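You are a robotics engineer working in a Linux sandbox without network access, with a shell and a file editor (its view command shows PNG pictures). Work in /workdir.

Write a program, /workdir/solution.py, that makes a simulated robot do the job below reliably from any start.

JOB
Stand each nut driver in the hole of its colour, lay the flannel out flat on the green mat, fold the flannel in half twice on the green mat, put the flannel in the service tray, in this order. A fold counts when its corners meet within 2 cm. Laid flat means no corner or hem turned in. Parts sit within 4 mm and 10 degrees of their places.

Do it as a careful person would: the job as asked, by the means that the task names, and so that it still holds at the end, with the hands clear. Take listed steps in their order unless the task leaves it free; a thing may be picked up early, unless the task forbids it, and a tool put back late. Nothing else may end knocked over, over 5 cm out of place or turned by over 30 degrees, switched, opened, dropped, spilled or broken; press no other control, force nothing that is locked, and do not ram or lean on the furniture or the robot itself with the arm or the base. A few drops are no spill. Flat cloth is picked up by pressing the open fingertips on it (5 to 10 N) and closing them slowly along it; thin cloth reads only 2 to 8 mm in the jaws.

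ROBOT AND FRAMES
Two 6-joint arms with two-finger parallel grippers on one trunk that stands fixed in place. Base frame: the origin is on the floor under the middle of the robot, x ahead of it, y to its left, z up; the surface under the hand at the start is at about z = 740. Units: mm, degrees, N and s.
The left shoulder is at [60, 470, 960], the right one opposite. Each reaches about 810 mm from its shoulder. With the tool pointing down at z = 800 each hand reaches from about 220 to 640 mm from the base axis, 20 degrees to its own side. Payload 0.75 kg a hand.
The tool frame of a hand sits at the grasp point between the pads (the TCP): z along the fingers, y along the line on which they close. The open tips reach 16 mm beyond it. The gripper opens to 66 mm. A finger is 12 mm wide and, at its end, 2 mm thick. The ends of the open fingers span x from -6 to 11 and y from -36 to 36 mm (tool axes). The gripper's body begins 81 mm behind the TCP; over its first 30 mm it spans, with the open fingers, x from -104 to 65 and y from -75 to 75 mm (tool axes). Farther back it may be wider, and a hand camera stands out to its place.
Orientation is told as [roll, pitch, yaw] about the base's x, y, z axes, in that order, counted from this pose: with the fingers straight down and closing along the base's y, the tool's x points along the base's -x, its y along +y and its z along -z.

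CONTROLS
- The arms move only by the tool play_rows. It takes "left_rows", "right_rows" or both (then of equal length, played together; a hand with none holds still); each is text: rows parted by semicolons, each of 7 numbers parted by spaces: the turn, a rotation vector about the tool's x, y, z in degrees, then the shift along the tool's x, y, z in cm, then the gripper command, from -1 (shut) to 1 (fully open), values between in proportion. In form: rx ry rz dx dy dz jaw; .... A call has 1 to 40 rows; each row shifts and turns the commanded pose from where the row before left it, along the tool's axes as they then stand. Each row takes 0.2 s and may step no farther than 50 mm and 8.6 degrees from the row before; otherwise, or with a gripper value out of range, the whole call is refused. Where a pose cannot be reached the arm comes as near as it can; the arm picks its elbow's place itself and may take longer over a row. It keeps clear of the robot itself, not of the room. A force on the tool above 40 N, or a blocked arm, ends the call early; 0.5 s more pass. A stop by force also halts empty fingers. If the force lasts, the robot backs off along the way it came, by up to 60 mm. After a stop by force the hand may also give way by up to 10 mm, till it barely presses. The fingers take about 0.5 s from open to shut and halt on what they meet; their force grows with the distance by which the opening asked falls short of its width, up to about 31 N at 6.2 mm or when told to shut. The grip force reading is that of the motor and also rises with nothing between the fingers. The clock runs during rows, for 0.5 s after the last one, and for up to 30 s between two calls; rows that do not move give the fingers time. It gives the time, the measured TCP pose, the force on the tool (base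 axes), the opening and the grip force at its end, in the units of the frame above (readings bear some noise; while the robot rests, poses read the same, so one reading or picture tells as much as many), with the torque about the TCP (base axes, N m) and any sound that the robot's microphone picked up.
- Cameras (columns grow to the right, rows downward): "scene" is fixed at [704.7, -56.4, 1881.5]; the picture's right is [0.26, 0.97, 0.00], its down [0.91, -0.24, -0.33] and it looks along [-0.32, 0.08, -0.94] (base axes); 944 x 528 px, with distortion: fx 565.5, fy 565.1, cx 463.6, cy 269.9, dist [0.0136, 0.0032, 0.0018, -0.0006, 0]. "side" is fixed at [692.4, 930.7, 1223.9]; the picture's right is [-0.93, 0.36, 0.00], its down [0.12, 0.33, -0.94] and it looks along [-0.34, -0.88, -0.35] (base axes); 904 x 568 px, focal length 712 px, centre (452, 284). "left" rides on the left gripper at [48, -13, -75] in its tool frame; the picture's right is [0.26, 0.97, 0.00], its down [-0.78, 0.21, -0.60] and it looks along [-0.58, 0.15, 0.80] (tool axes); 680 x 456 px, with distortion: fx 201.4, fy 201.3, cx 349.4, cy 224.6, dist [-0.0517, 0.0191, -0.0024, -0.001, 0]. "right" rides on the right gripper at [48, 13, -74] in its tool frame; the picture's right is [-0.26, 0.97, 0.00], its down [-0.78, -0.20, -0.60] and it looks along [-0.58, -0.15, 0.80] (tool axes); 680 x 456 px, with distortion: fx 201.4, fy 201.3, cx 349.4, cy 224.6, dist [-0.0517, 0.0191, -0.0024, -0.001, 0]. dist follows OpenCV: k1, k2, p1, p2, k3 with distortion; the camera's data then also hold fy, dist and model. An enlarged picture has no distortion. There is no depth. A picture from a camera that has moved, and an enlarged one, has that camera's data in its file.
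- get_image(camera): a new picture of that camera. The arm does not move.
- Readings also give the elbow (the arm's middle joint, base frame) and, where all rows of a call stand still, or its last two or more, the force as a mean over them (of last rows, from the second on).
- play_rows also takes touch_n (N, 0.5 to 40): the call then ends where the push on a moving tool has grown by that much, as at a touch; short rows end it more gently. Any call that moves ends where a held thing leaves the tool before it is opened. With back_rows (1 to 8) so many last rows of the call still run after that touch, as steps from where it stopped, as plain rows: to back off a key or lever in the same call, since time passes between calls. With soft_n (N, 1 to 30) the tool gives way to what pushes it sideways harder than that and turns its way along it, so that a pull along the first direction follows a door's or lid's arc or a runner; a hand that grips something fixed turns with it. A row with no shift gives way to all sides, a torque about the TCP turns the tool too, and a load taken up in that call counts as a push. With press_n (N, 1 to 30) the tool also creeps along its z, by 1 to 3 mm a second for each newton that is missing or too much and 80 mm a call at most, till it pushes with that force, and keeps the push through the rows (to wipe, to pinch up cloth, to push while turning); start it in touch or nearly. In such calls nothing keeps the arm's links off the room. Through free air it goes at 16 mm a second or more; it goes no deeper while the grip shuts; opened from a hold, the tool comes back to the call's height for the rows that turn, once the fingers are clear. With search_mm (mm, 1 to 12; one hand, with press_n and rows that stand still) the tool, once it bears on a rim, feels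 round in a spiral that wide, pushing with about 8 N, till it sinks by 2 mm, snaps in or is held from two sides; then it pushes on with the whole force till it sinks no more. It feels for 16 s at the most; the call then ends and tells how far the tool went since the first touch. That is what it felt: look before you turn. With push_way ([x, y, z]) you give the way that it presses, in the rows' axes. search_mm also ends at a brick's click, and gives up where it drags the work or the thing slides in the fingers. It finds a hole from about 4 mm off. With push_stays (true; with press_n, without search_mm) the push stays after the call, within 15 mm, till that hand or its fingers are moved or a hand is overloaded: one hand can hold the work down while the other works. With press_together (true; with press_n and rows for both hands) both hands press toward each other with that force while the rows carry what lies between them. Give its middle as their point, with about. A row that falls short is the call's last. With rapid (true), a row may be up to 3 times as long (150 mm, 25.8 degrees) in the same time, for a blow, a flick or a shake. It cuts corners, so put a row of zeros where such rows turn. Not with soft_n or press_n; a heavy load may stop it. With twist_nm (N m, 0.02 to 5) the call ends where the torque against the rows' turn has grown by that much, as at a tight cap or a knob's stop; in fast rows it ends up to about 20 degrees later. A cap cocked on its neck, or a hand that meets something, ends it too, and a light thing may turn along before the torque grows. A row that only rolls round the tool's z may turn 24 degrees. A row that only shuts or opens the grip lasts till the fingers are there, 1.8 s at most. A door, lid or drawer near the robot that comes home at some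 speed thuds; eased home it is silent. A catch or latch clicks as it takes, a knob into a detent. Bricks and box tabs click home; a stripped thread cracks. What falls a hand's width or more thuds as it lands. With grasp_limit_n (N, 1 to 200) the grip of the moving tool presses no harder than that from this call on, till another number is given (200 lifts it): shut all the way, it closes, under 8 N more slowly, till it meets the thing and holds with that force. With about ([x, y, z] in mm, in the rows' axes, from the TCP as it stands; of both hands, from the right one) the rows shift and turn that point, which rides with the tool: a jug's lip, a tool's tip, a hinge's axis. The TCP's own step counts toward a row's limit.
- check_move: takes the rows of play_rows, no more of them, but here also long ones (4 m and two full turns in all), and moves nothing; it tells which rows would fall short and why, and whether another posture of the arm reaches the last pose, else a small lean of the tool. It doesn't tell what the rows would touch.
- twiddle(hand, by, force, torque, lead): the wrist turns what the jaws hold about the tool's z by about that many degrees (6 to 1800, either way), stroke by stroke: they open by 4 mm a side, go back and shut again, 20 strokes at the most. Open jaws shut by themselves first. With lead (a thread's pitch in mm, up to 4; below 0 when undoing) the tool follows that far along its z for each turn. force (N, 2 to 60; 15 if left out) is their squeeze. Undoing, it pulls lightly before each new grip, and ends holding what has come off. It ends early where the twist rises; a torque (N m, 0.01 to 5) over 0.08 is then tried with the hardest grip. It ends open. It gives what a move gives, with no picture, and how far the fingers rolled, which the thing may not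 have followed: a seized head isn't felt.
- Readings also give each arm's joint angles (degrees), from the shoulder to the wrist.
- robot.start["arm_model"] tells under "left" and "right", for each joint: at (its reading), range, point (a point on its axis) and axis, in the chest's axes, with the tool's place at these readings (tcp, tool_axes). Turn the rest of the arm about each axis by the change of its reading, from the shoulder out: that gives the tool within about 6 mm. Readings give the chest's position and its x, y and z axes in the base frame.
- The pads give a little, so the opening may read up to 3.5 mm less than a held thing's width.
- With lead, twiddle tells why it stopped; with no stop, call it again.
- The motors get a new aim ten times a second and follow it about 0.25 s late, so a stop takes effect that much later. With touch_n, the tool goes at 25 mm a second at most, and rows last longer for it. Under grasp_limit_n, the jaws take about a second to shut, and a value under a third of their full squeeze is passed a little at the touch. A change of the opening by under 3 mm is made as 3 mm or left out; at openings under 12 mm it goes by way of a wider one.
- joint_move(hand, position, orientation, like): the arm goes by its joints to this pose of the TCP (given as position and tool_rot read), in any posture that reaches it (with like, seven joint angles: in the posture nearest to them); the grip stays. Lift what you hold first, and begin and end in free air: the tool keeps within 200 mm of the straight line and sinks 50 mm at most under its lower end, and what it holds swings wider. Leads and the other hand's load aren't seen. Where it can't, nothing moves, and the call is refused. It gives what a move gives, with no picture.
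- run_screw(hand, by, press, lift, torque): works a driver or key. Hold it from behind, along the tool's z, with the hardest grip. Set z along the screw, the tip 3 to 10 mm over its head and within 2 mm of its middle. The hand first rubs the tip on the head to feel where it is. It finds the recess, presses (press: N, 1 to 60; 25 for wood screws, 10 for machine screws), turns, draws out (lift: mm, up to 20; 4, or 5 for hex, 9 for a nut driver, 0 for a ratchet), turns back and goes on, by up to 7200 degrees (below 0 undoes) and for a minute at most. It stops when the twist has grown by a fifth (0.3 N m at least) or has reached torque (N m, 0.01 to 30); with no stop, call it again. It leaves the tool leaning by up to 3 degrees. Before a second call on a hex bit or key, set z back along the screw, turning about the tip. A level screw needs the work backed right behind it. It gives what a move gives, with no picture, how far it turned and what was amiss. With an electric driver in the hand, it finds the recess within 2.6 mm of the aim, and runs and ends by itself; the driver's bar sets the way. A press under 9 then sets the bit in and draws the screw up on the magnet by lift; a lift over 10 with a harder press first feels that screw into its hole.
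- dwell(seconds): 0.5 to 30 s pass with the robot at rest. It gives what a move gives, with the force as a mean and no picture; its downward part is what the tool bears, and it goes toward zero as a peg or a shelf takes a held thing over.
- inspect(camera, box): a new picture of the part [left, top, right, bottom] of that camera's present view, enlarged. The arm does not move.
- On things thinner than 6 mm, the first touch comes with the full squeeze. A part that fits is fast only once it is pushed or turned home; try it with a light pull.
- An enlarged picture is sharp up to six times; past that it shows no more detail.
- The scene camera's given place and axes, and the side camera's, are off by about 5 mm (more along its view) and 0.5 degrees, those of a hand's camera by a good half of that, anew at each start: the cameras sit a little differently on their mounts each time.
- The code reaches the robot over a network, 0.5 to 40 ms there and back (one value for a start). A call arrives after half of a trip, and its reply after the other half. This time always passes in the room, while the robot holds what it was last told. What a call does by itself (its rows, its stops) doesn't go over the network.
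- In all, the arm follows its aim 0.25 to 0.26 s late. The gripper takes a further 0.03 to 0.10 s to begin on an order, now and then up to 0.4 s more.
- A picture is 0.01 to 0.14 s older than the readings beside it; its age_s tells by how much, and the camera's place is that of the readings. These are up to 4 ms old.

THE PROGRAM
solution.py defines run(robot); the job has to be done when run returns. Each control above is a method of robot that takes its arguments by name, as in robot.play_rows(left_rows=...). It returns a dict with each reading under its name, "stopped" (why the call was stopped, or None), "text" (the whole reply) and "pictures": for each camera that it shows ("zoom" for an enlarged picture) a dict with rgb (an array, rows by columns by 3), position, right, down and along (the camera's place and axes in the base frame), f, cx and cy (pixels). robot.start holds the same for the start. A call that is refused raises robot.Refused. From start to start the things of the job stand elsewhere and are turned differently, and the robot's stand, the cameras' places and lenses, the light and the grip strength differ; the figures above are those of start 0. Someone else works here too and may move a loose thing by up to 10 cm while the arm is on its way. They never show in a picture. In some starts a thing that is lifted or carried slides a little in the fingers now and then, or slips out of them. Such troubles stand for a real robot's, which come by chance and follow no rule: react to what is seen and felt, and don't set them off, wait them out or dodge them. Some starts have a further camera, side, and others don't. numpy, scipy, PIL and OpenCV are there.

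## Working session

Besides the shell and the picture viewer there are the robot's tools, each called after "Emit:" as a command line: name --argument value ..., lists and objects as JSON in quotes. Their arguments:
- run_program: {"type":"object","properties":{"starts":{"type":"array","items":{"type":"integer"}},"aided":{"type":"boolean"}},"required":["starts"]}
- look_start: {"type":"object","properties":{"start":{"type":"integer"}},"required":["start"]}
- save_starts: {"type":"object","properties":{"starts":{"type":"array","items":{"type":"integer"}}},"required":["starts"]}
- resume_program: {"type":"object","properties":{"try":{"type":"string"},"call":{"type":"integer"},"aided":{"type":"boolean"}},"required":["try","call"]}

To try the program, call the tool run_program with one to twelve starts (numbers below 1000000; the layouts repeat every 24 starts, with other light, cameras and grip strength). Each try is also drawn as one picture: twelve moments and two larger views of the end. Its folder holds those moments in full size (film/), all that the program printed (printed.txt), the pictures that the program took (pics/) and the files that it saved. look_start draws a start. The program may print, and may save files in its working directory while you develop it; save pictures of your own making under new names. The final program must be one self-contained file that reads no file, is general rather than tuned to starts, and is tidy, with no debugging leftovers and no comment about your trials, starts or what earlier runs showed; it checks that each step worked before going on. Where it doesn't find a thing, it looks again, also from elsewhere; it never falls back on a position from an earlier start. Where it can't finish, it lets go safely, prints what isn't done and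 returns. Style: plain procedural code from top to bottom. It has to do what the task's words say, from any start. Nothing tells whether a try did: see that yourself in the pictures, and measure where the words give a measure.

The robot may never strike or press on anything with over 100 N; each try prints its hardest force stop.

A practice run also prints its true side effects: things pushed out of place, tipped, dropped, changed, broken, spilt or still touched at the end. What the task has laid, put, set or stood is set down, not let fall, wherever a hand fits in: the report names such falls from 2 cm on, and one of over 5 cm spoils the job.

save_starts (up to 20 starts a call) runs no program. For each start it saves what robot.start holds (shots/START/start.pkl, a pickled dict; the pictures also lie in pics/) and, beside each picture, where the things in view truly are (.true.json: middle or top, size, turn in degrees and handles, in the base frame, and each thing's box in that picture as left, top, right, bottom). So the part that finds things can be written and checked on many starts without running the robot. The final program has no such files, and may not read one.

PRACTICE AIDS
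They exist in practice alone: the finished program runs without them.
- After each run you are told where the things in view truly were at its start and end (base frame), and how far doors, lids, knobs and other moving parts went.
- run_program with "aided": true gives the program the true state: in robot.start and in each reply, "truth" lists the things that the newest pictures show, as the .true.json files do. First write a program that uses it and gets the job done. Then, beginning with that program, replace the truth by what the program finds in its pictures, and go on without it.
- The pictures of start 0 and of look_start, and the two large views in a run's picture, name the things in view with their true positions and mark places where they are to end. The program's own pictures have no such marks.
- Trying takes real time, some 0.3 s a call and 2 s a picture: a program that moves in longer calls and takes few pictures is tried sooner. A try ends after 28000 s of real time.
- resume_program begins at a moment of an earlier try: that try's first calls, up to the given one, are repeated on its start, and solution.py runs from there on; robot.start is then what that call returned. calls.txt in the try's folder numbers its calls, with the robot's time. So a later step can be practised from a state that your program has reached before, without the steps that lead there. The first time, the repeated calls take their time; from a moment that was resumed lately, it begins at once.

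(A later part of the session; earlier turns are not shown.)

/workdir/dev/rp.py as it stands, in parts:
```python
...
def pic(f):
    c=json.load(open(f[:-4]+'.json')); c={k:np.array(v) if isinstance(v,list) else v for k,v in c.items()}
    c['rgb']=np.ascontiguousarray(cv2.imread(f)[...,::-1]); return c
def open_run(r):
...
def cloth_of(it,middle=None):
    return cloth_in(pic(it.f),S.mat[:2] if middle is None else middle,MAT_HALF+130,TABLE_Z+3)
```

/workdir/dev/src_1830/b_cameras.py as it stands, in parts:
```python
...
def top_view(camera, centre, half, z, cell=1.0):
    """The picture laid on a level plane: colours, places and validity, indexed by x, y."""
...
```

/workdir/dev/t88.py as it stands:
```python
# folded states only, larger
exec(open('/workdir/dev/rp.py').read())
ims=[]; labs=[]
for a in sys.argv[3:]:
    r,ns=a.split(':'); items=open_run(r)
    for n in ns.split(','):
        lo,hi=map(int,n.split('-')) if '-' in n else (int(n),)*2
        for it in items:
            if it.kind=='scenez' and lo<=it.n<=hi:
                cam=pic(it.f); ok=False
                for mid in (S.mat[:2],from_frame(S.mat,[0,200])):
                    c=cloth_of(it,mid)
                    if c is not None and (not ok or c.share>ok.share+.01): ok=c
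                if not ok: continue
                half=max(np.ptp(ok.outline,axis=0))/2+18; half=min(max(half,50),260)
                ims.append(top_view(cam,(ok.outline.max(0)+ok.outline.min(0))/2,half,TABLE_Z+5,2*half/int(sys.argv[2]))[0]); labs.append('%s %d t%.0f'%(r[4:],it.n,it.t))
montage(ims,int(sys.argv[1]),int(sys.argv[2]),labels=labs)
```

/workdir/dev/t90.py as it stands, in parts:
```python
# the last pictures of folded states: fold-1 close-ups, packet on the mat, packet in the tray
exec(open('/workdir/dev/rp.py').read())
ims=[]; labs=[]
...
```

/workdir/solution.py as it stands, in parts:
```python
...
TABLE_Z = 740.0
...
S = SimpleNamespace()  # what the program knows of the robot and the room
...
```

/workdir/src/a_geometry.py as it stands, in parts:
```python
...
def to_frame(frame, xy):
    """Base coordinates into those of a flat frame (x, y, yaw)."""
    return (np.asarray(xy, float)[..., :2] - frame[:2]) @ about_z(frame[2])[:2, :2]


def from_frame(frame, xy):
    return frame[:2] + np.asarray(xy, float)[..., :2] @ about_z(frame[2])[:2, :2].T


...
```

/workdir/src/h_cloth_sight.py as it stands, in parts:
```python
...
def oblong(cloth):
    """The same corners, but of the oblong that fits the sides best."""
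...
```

View /workdir/dev/v.jpg

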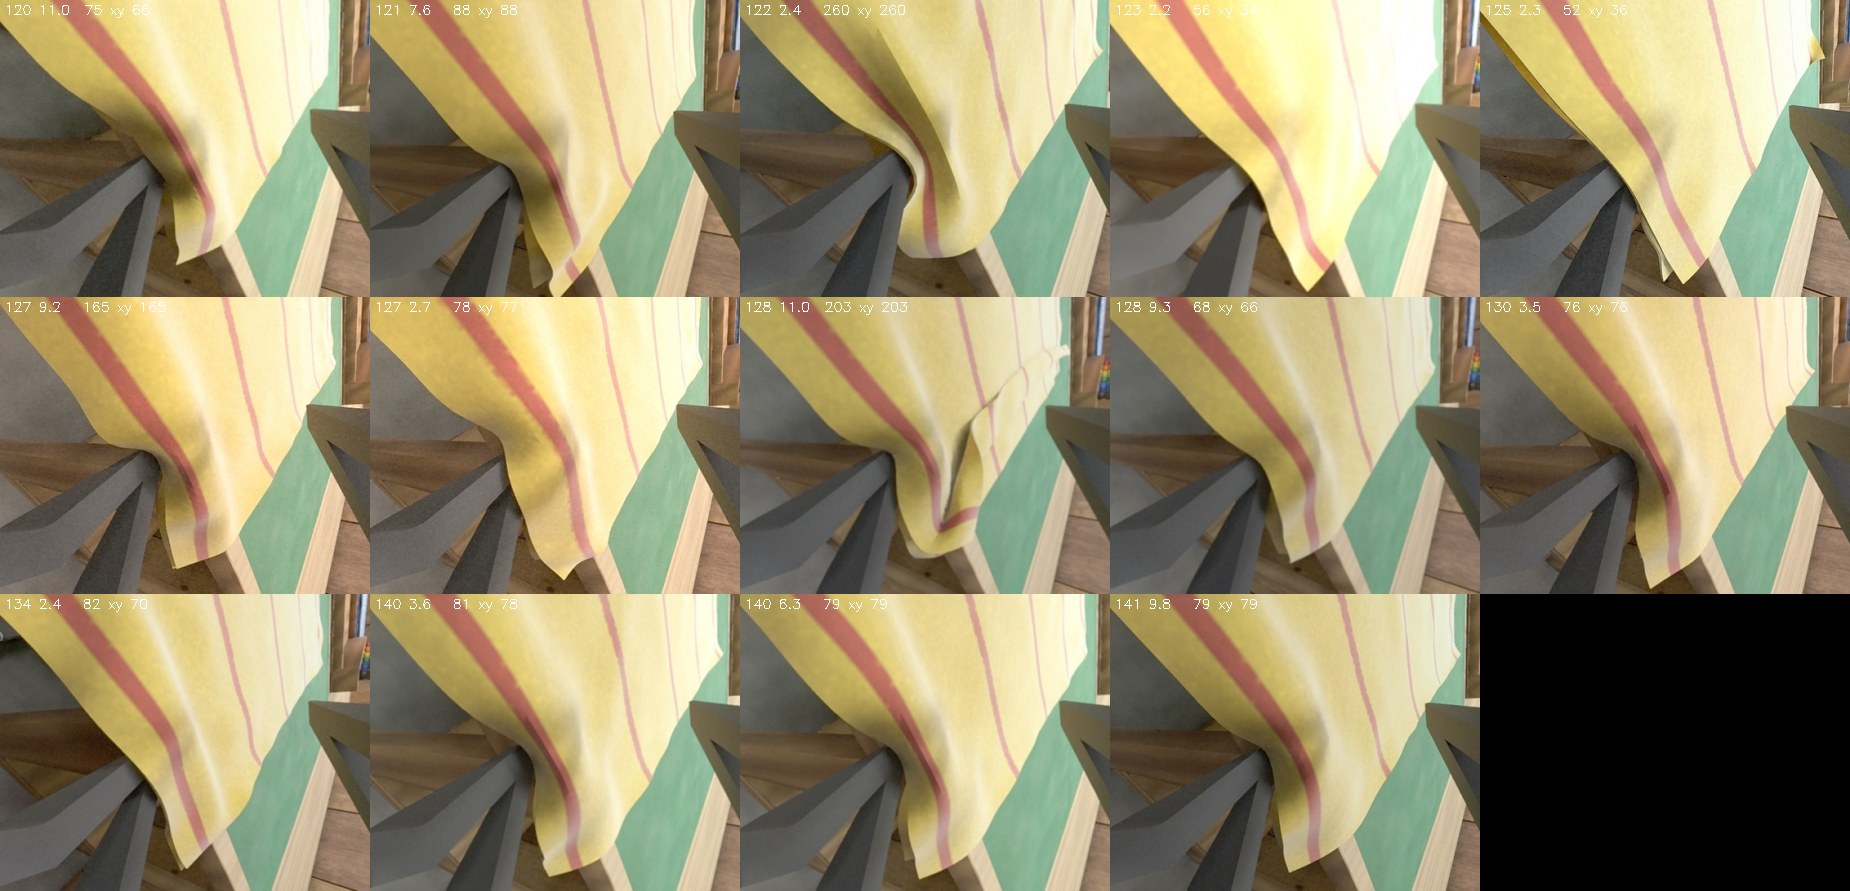

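```bash
cd /workdir; cat > dev/t93.py <<'E'
import glob,re,os
rows=[]
for f in sorted(glob.glob('/workdir/runs/09*_start*/log.txt')+glob.glob('/workdir/runs/10*_start*/log.txt')):
    L=open(f,errors='ignore').read().split('\n'); d=os.path.basename(os.path.dirname(f))
    for i,l in enumerate(L):
        if l.startswith('HELD fold'):
            e=[x for x in L[max(0,i-18):i] if x.startswith('EDGE')]
            if not e: continue
            size,x,y=map(float,e[-1].split()[1:4]); t=[x for x in L[i-4:i] if x.startswith('TIPS')]
            j=next((k for k in range(i+1,len(L)) if L[k].startswith(('HELD fold','STATE round'))),len(L))
            g=[x[6:] for x in L[i:j] if x.startswith(('GAPS2 lowered','GAPS2 released','GAPS2 patted','GAPS2 wall','GAPS2 look'))]
            rows.append((size<300,round(-253-y,1),round(size),l.split()[2],t and t[0][5:18],d.replace('_start',':'),[s.split()[0][:3]+' '+s.split()[-1] for s in g][:5], [re.sub(r'\s+','',s[7:s.index('3d')]) for s in g[:1]]))
for r in sorted(rows): print(*r)
E
python3 dev/t93.py | sed "s/'//g"
```

```text
False 27.2 393 12.2 [ 75 -34 -34] 105:110 [low 48, rel 24, pat 25] [[4,-2,2][-38,5,41][-43,10,38]]
False 27.5 393 2.2 [ 76 -36 -27] 106:123 [low 34, rel 12, pat 10, loo 10] [[-33,8,44][-29,2,47][-1,1,8]]
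False 27.6 396 2.4 [ 81 -32 -33] 106:134 [low 70, rel 13, pat 13, loo 13] [[-2,-13,3][-62,-8,39][-70,-6,42]]
False 27.9 391 9.8 [ 55 -27 -47] 106:141 [low 79, rel 21, pat 12, loo 12] [[-76,16,6][-39,5,49][2,5,8]]
False 28.9 394 12.2 [ 64 -34 -44] 105:110 [low 54] [[-1,-6,2][-49,6,29][-54,4,26]]
False 29.3 398 2.3 [ 77 -26 -26] 105:111 [low 27, rel 10, pat 11] [[-26,0,42][-27,4,43][-7,8,12]]
False 29.7 393 2.3 [ 64 -35 -36] 105:107 [low 72, rel 90, rel 34, pat 36] [[-51,48,19][4,2,47][2,2,5]]
False 29.8 399 2.3 [ 77 -35 -34] 106:125 [low 36, rel 8, pat 12, loo 12] [[-36,1,38][-19,-2,35][-14,2,26]]
False 30.1 393 11.5 [ 59 -32 -50] 105:108 [low 88, rel 103, rel 60, rel 15, pat 16] [[-80,34,6][-29,2,46][1,-1,5]]
False 30.4 396 10.0 [ 89 -29 -38] 102:5 [low 101, rel 113, pat 114, loo 114] [[-94,36,4][-8,-6,37][-16,-7,10]]
False 30.9 394 11.0 [ 59 -15  -7] 106:128 [low 203, rel 202, rel 186, rel 192, pat 199] [[1,32,11][-17,28,12][-182,-54,7]]
False 30.9 395 9.3 [ 69 -35 -38] 106:128 [low 66, rel 9, pat 6, loo 6] [[4,1,2][-38,0,45][-62,5,16]]
False 31.3 393 11.0 [ 63 -33 -38] 106:120 [low 66, rel 11, pat 9, loo 9] [[-2,-2,1][-45,1,39][-66,8,34]]
False 31.3 397 2.3 [ 76 -32 -23] 105:103 [low 31, rel 16, pat 17, loo 17] [[-2,-2,1][-12,3,45][-31,1,50]]
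False 31.7 399 2.3 [ 75 -32 -38] 105:101 [low 16, rel 18, pat 18, loo 18] [[-11,8,40][-5,3,42][2,-1,6]]
False 32.4 397 9.8 [ 75 -24 -43] 105:109 [low 36, rel 16, pat 17, loo 17] [[-36,0,42][-14,-4,42][-4,-2,2]]
False 32.5 396 6.3 [ 63 -28 -48] 106:140 [low 79, rel 11, pat 11] [[-75,18,12][-70,7,33][2,2,4]]
False 32.5 396 7.6 [ 75 -42 -22] 106:121 [low 88, rel 8, pat 6, loo 6] [[4,-1,5][-18,11,40][-82,17,15]]
False 32.6 396 2.4 [ 61 -31 -52] 106:122 [low 260, rel 251, rel 218, rel 219, pat 231] [[192,42,20][250,44,13][257,39,8]]
False 32.7 397 9.2 [ 71 -36 -39] 106:127 [low 165, rel 196, rel 197, rel 202, pat 203] [[141,76,5][147,75,7][111,89,30]]
False 33.4 398 3.6 [ 67 -30 -42] 106:140 [low 78, rel 12, pat 13] [[-77,13,20][-69,3,36][-2,-1,8]]
False 33.8 398 2.6 [ 59 -15 -55] 105:114 [low 68, rel 74, rel 21, pat 21] [[-60,22,6][1,12,43][3,-2,8]]
False 33.9 396 3.5 [ 61 -32 -49] 106:130 [low 76, rel 14, pat 13, loo 13] [[-75,9,5][-66,-2,30][-2,-2,8]]
False 34.1 396 2.7 [ 75 -37 -28] 106:127 [low 77, rel 12, pat 9, loo 9] [[3,2,4][-37,3,38][-73,12,20]]
False 34.5 398 2.4 [ 75 -34 -40] 105:114 [low 19, rel 11, pat 10, loo 10] [[-17,7,29][-10,1,34][1,0,8]]
False 35.0 398 2.5 [ 67 -31 -36] 105:116 [low 20, rel 11, pat 13, loo 13] [[-20,2,27][-16,3,30][-6,1,1]]
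True 29.4 197 4.0 [ 76 154 -18] 106:125 [wal 11, loo 11, loo 7] [1,6,5][1,-2,3][0,-5,1]]
True 30.2 199 8.0 [ 81 152 -19] 106:123 [wal 16, loo 15, loo 9] [,-2,7][14,3,3][-1,-1,1]]
True 31.3 202 4.0 [ 69 155 -24] 105:109 [wal 14, loo 13] [,-6,13][10,-5,0][-4,-3,1]]
True 32.0 200 3.4 [ 28  63 -20] 102:5 [wal 103, loo 103] [84,36,22][10,-4,10][-10,-12,6]]
True 32.0 202 3.1 [ 82 136 -22] 105:103 [wal 16, loo 16] [,-1,11][-14,-4,0][-14,-6,1]]
True 32.7 197 8.2 [ 77 151 -13] 106:128 [wal 6, loo 4, loo 7] [,2,2][3,0,4][5,3,11]]
True 32.8 200 4.1 [ 73 155 -21] 105:114 [wal 10] [6,-2,5][4,-1,4][2,-2,2]]
True 33.3 198 9.5 [ 83 150 -20] 106:120 [wal 5, loo 4, loo 7] [2,-2,1][3,-2,3][2,-4,4]]
True 33.4 199 8.4 [ 82 149 -20] 105:116 [wal 12] [11,-5,6][-1,-1,3][-3,1,2]]
True 33.4 201 12.4 [ 90 140 -24] 105:101 [wal 18, loo 17, loo 17] [0,0,6][18,0,0][2,-1,2]]
True 33.6 200 3.8 [ 73 154 -28] 106:134 [] []
True 33.7 198 10.3 [ 82 150 -16] 106:121 [wal 8, loo 8, loo 15] [,0,2][-4,2,3][-1,0,5]]
True 34.3 197 9.1 [ 73 145 -14] 106:141 [wal 9, loo 9, loo 11] [2,2,12][7,4,2][4,5,1]]
```

```bash
cd /workdir; for d in $(ls -d runs/0[89]*_start* runs/10[0-5]_start* | awk -F_ '!s[$1]++'); do echo "$d $(grep -a 'OVERHANG.* = ' $d/solution.py | head -1 | cut -c1-70) | $(grep -a 'GRIP_LANE.* = ' $d/solution.py | head -1 | cut -c1-40) | $(grep -a '^EDGE\|^HELD fold\|^GAPS2 \(low\|rel\)' $d/log.txt | sed 's/\(\.[0-9]\)[0-9]*/\1/g; s/, /,/g' | cut -c1-70 | head -7 | tr '\n' ';')"; done | grep EDGE
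```

```text
runs/102_start5 TABLE_EDGE, OVERHANG = -253.0, 31.0  # in the mat's y | GRIP_LANE = 70.0  # how far from the fir | EDGE 396.0 -112.9 -166.3 0.1;EDGE 396.0 -109.6 -283.4 0.1;HELD fold 10.0 30.5;GAPS2 lowered [-94,36,4] [-8,-6,37] [-16,-7,10] 3d 101 xy 101;GAPS2 released [-90,49,4] [10,-4,14] [-14,-9,9] 3d 114 xy 113;EDGE 199.7 -98.6 -77.6 0.0;EDGE 199.7 -93.1 -284.9 0.9;
runs/105_start101 TABLE_EDGE, OVERHANG = -253.0, 31.0  # in the mat's y | GRIP_LANE = 86.0  # how far from the fir | EDGE 398.8 -93.5 -179.6 -0.8;EDGE 398.8 -90.6 -284.7 -0.1;HELD fold 2.3 26.8;GAPS2 lowered [-11,8,40] [-5,3,42] [2,-1,6] 3d 42 xy 16;GAPS2 released [9,1,6] [18,1,0] [2,-1,2] 3d 18 xy 18;EDGE 201.1 -94.5 -73.1 -2.1;EDGE 201.1 -90.9 -286.3 -2.0;grep: runs/101_start79/log.txt: No such file or directory
grep: runs/103_start0/log.txt: No such file or directory
grep: runs/104_start1/log.txt: No such file or directory
```

```bash
cd /workdir; for d in $(ls -d runs/08[6-9]_start* runs/09*_start* runs/10[0-4]_start* | awk -F_ '!s[$1]++'); do echo "$d $(grep -a -i 'overhang' $d/solution.py | head -2 | tr '\n' ' ' | sed 's/  */ /g' | cut -c1-150) | $(cat $d/log.txt $d/printed.txt 2>/dev/null | grep -a '^EDGE\|^HELD\|^GAPS2\? \(low\|rel\)' | sed 's/\(\.[0-9]\)[0-9]*/\1/g; s/, /,/g' | cut -c1-70 | grep -v 'sweep\|pinch\|hem' | head -7 | tr '\n' ';')"; done
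```

```text
runs/086_start1  | HELD 0.0 0.0;
runs/087_start1 OVERHANG, BITE = 38.0, 26.0 end = from_frame(S.tray, [-175, TRAY_INSIDE[0][1] + OVERHANG - BITE])  | 
runs/088_start1 OVERHANG, BITE = 38.0, 26.0 end = from_frame(S.tray, [-175, TRAY_INSIDE[0][1] + OVERHANG - BITE])  | 
runs/089_start1 OVERHANG, BITE = 38.0, 26.0 end = from_frame(S.tray, [-175, TRAY_INSIDE[0][1] + OVERHANG - BITE])  | HELD fold 5.0 20.5;
runs/090_start29 OVERHANG, BITE = 38.0, 26.0 ends = from_frame(S.tray, [[x, TRAY_INSIDE[0][1] + OVERHANG - BITE] for x in range(-150, -216, -5)])  | 
runs/091_start48 OVERHANG, BITE = 38.0, 26.0 ends = from_frame(S.tray, [[x, TRAY_INSIDE[0][1] + OVERHANG - BITE] for x in range(-150, -216, -5)])  | 
runs/092_start50 OVERHANG, BITE = 38.0, 26.0 ends = from_frame(S.tray, [[x, TRAY_INSIDE[0][1] + OVERHANG - BITE] for x in range(-150, -216, -5)])  | 
runs/093_start72 OVERHANG, BITE = 38.0, 26.0 ends = from_frame(S.tray, [[x, TRAY_INSIDE[0][1] + OVERHANG - BITE] for x in range(-150, -216, -5)])  | 
runs/094_start5 OVERHANG, BITE = 38.0, 26.0 ends = from_frame(S.tray, [[x, TRAY_INSIDE[0][1] + OVERHANG - BITE] for x in range(-150, -216, -5)])  | HELD fold 59.7 0.0;
runs/095_start5 OVERHANG, BITE = 38.0, 26.0 ends = from_frame(S.tray, [[x, TRAY_INSIDE[0][1] + OVERHANG - BITE] for x in range(-150, -216, -5)])  | HELD fold 2.4 31.9;GAPS2 released [-140,-12,9] [-124,-28,14] [-20,-29,0] 3d 141 xy 141;
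runs/096_start5 OVERHANG, BITE = 38.0, 26.0 ends = from_frame(S.tray, [[x, TRAY_INSIDE[0][1] + OVERHANG - BITE] for x in range(-150, -216, -5)])  | HELD fold 2.2 31.3;GAPS2 released [-13,7,13] [-1,-12,17] [-21,-26,0] 3d 37 xy 35;
runs/097_start5 OVERHANG, BITE = 38.0, 26.0 ends = from_frame(S.tray, [[x, TRAY_INSIDE[0][1] + OVERHANG - BITE] for x in range(-150, -216, -5)])  | HELD fold 2.1 30.9;GAPS2 released [-9,6,11] [12,-11,9] [-22,-27,0] 3d 38 xy 37;
runs/098_start5 OVERHANG, BITE = 38.0, 26.0 ends = from_frame(S.tray, [[x, TRAY_INSIDE[0][1] + OVERHANG - BITE] for x in range(-150, -216, -5)])  | HELD fold 2.5 31.0;GAPS2 released [-103,64,5] [13,-10,12] [-21,-26,0] 3d 138 xy 138;
runs/099_start5 OVERHANG, BITE = 38.0, 26.0 ends = from_frame(S.tray, [[x, TRAY_INSIDE[0][1] + OVERHANG - BITE] for x in range(-150, -216, -5)])  | HELD fold 2.4 32.0;GAPS2 released [-11,4,12] [-3,-17,15] [-17,-28,0] 3d 35 xy 33;
runs/100_start5 OVERHANG, BITE = 38.0, 26.0 ends = from_frame(S.tray, [[x, TRAY_INSIDE[0][1] + OVERHANG - BITE] for x in range(-150, -216, -5)])  | HELD fold 2.4 32.1;GAPS2 released [7,5,9] [20,-17,7] [-14,-27,0] 3d 40 xy 39;
runs/101_start79  | 
runs/102_start5 TABLE_EDGE, OVERHANG = -253.0, 31.0 # in the mat's y if abs(y - TABLE_EDGE + OVERHANG) < 8 and near_limit() - 15 < x - lane < -30:  | EDGE 396.0 -112.9 -166.3 0.1;EDGE 396.0 -109.6 -283.4 0.1;HELD fold 10.0 30.5;GAPS2 lowered [-94,36,4] [-8,-6,37] [-16,-7,10] 3d 101 xy 101;GAPS2 released [-90,49,4] [10,-4,14] [-14,-9,9] 3d 114 xy 113;EDGE 199.7 -98.6 -77.6 0.0;EDGE 199.7 -93.1 -284.9 0.9;
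runs/103_start0  | 
runs/104_start1  | 
```

```bash
cd /workdir; cat > dev/t94.py <<'E'
exec(open('/workdir/dev/rp.py').read())
ims=[]; labs=[]
for r in sys.argv[1:]:
    items=[it for it in open_run('107_'+r) if it.kind=='scenez']
    fs=np.array([it.focal for it in items]); big=[i for i in range(1,len(items)) if fs[i]>1.8*np.median(fs) and fs[i-1]<=1.8*np.median(fs) and items[i].n>200]
    last=-999
    for i in big:
        if items[i].n-last<90: continue
        last=items[i].n
        # the picture before the long gap (release and combs)
        k=max(range(max(1,i-5),i),key=lambda k:(items[k].n-items[k-1].n>20)*1000-(i-k)+(items[k].n-items[k-1].n))
        for it in (items[k-1],items[k]):
            c=cloth_of(it); ims.append(top_view(pic(it.f),from_frame(S.mat,[-110,to_frame(S.mat,c.middle)[1]]),250,TABLE_Z+5,500/300)[0][30:230]); labs.append('%s %d'%(r,it.n))
W=300; rows=[]
for k in range(0,len(ims),6):
    row=[]
    for im,l in zip(ims[k:k+6],labs[k:k+6]):
        im=np.ascontiguousarray(np.clip(im,0,255).astype(np.uint8)[:,:300]); cv2.putText(im,l,(3,195),0,.45,(255,255,255),1); row.append(im)
    rows.append(np.hstack(row+[np.zeros_like(row[0])]*(6-len(row))))
cv2.imwrite('/workdir/dev/v.jpg',np.vstack(rows)[...,::-1])
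E
python3 dev/t94.py 200 201 202 203 204 205 207 208 209 210 211
```

```text
(no output)
```

View /workdir/dev/v.jpg

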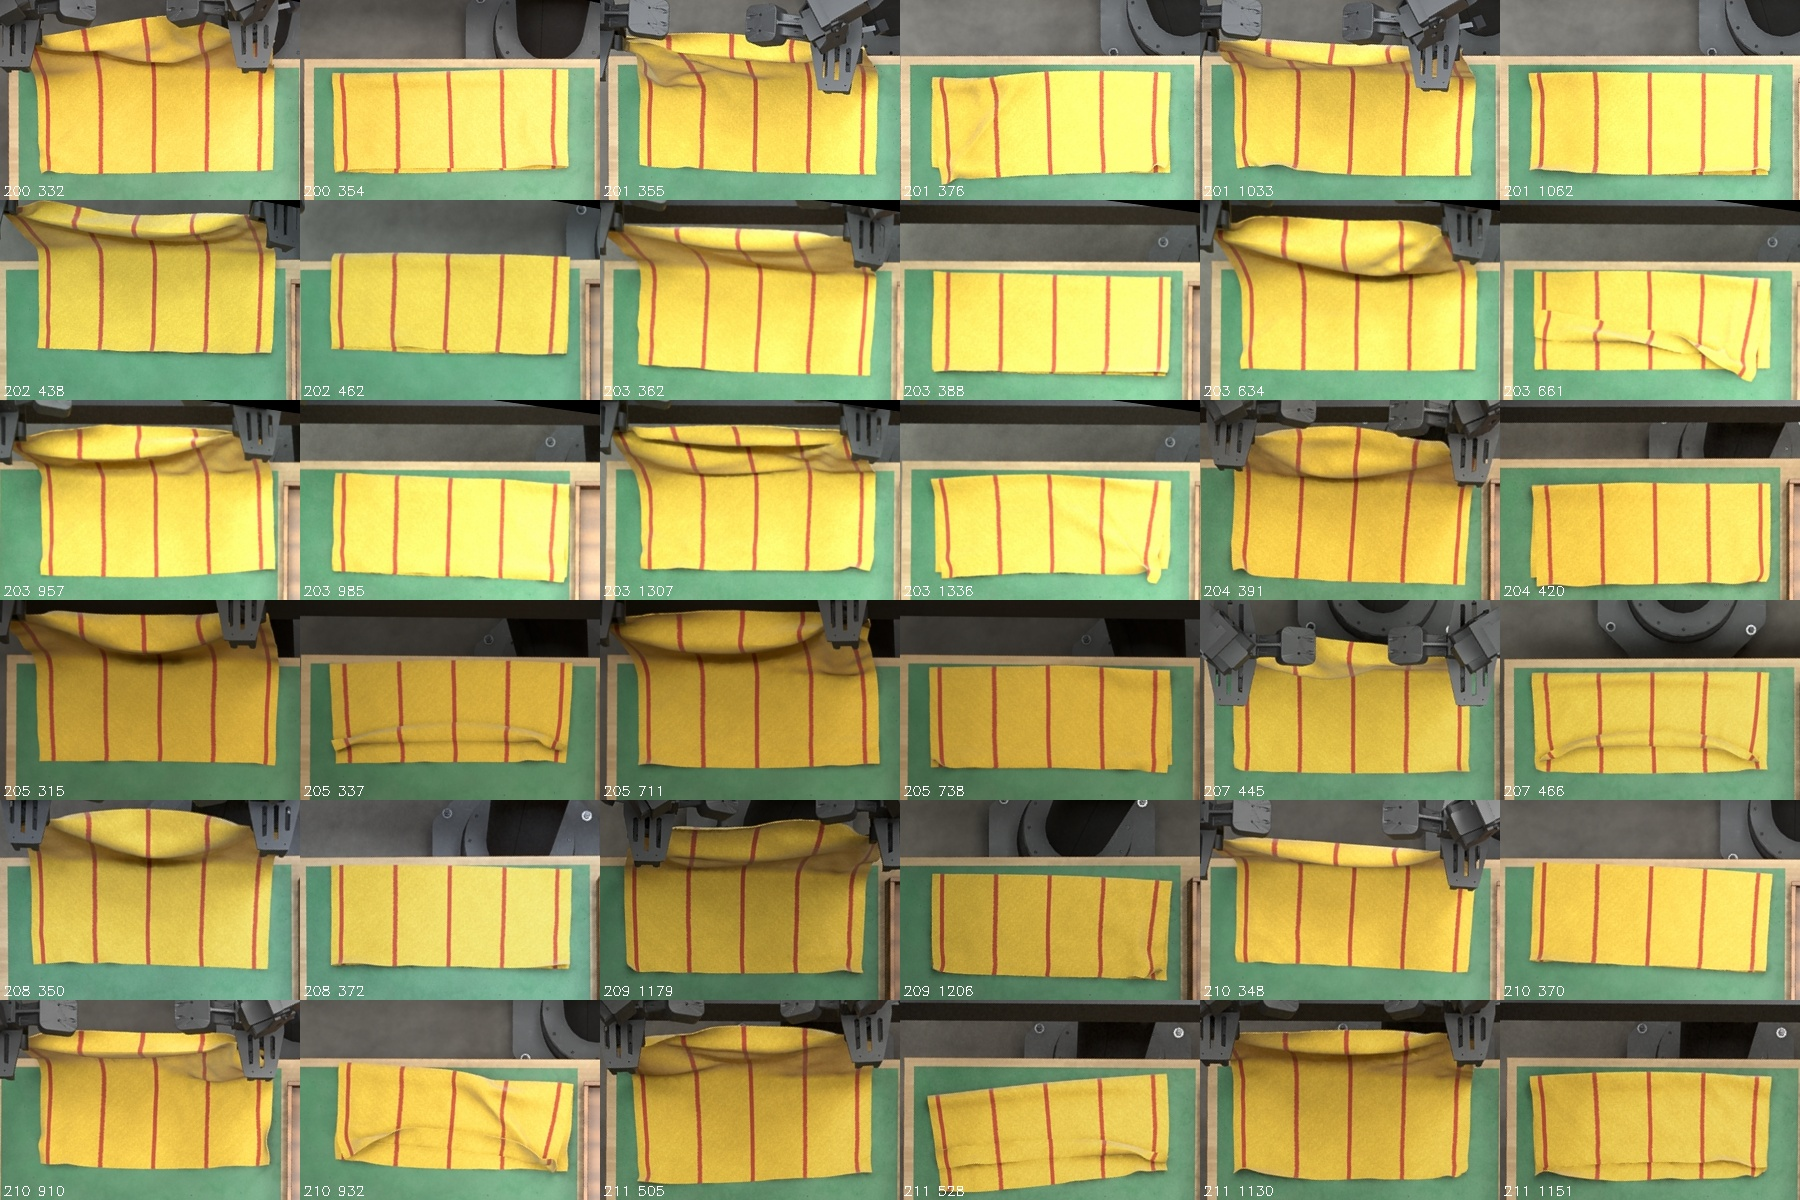

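```bash
cd /workdir; cat > dev/t95.py <<'E'
exec(open('/workdir/dev/rp.py').read())
ims=[]
for a in sys.argv[1:]:
    r,n=a.split(':'); it=[it for it in open_run('107_'+r) if it.n==int(n)][0]; c=cloth_of(it); o=oblong(c)
    v=top_view(pic(it.f),(o[2]+o[3])/2,225,TABLE_Z+5,0.5)[0][210:500]; v=np.ascontiguousarray(np.clip(v,0,255).astype(np.uint8)); cv2.putText(v,a+' f%.0f'%it.focal,(3,15),0,.5,(255,255,255),1); ims.append(v[:,:900])
cv2.imwrite('/workdir/dev/v.jpg',np.vstack([np.hstack(ims[k:k+2]) for k in range(0,len(ims),2)])[...,::-1])
E
python3 dev/t95.py 205:337 207:466 210:932 211:528 211:1151 203:661 201:376 209:1206; python3 dev/t88.py 6 300 107_207:466-520 107_211:528-580 >/dev/null; cp dev/v.jpg dev/v2.jpg; python3 dev/t95.py 205:337 207:466 210:932 211:528 211:1151 203:661 201:376 209:1206
```

```text
(no output)
```

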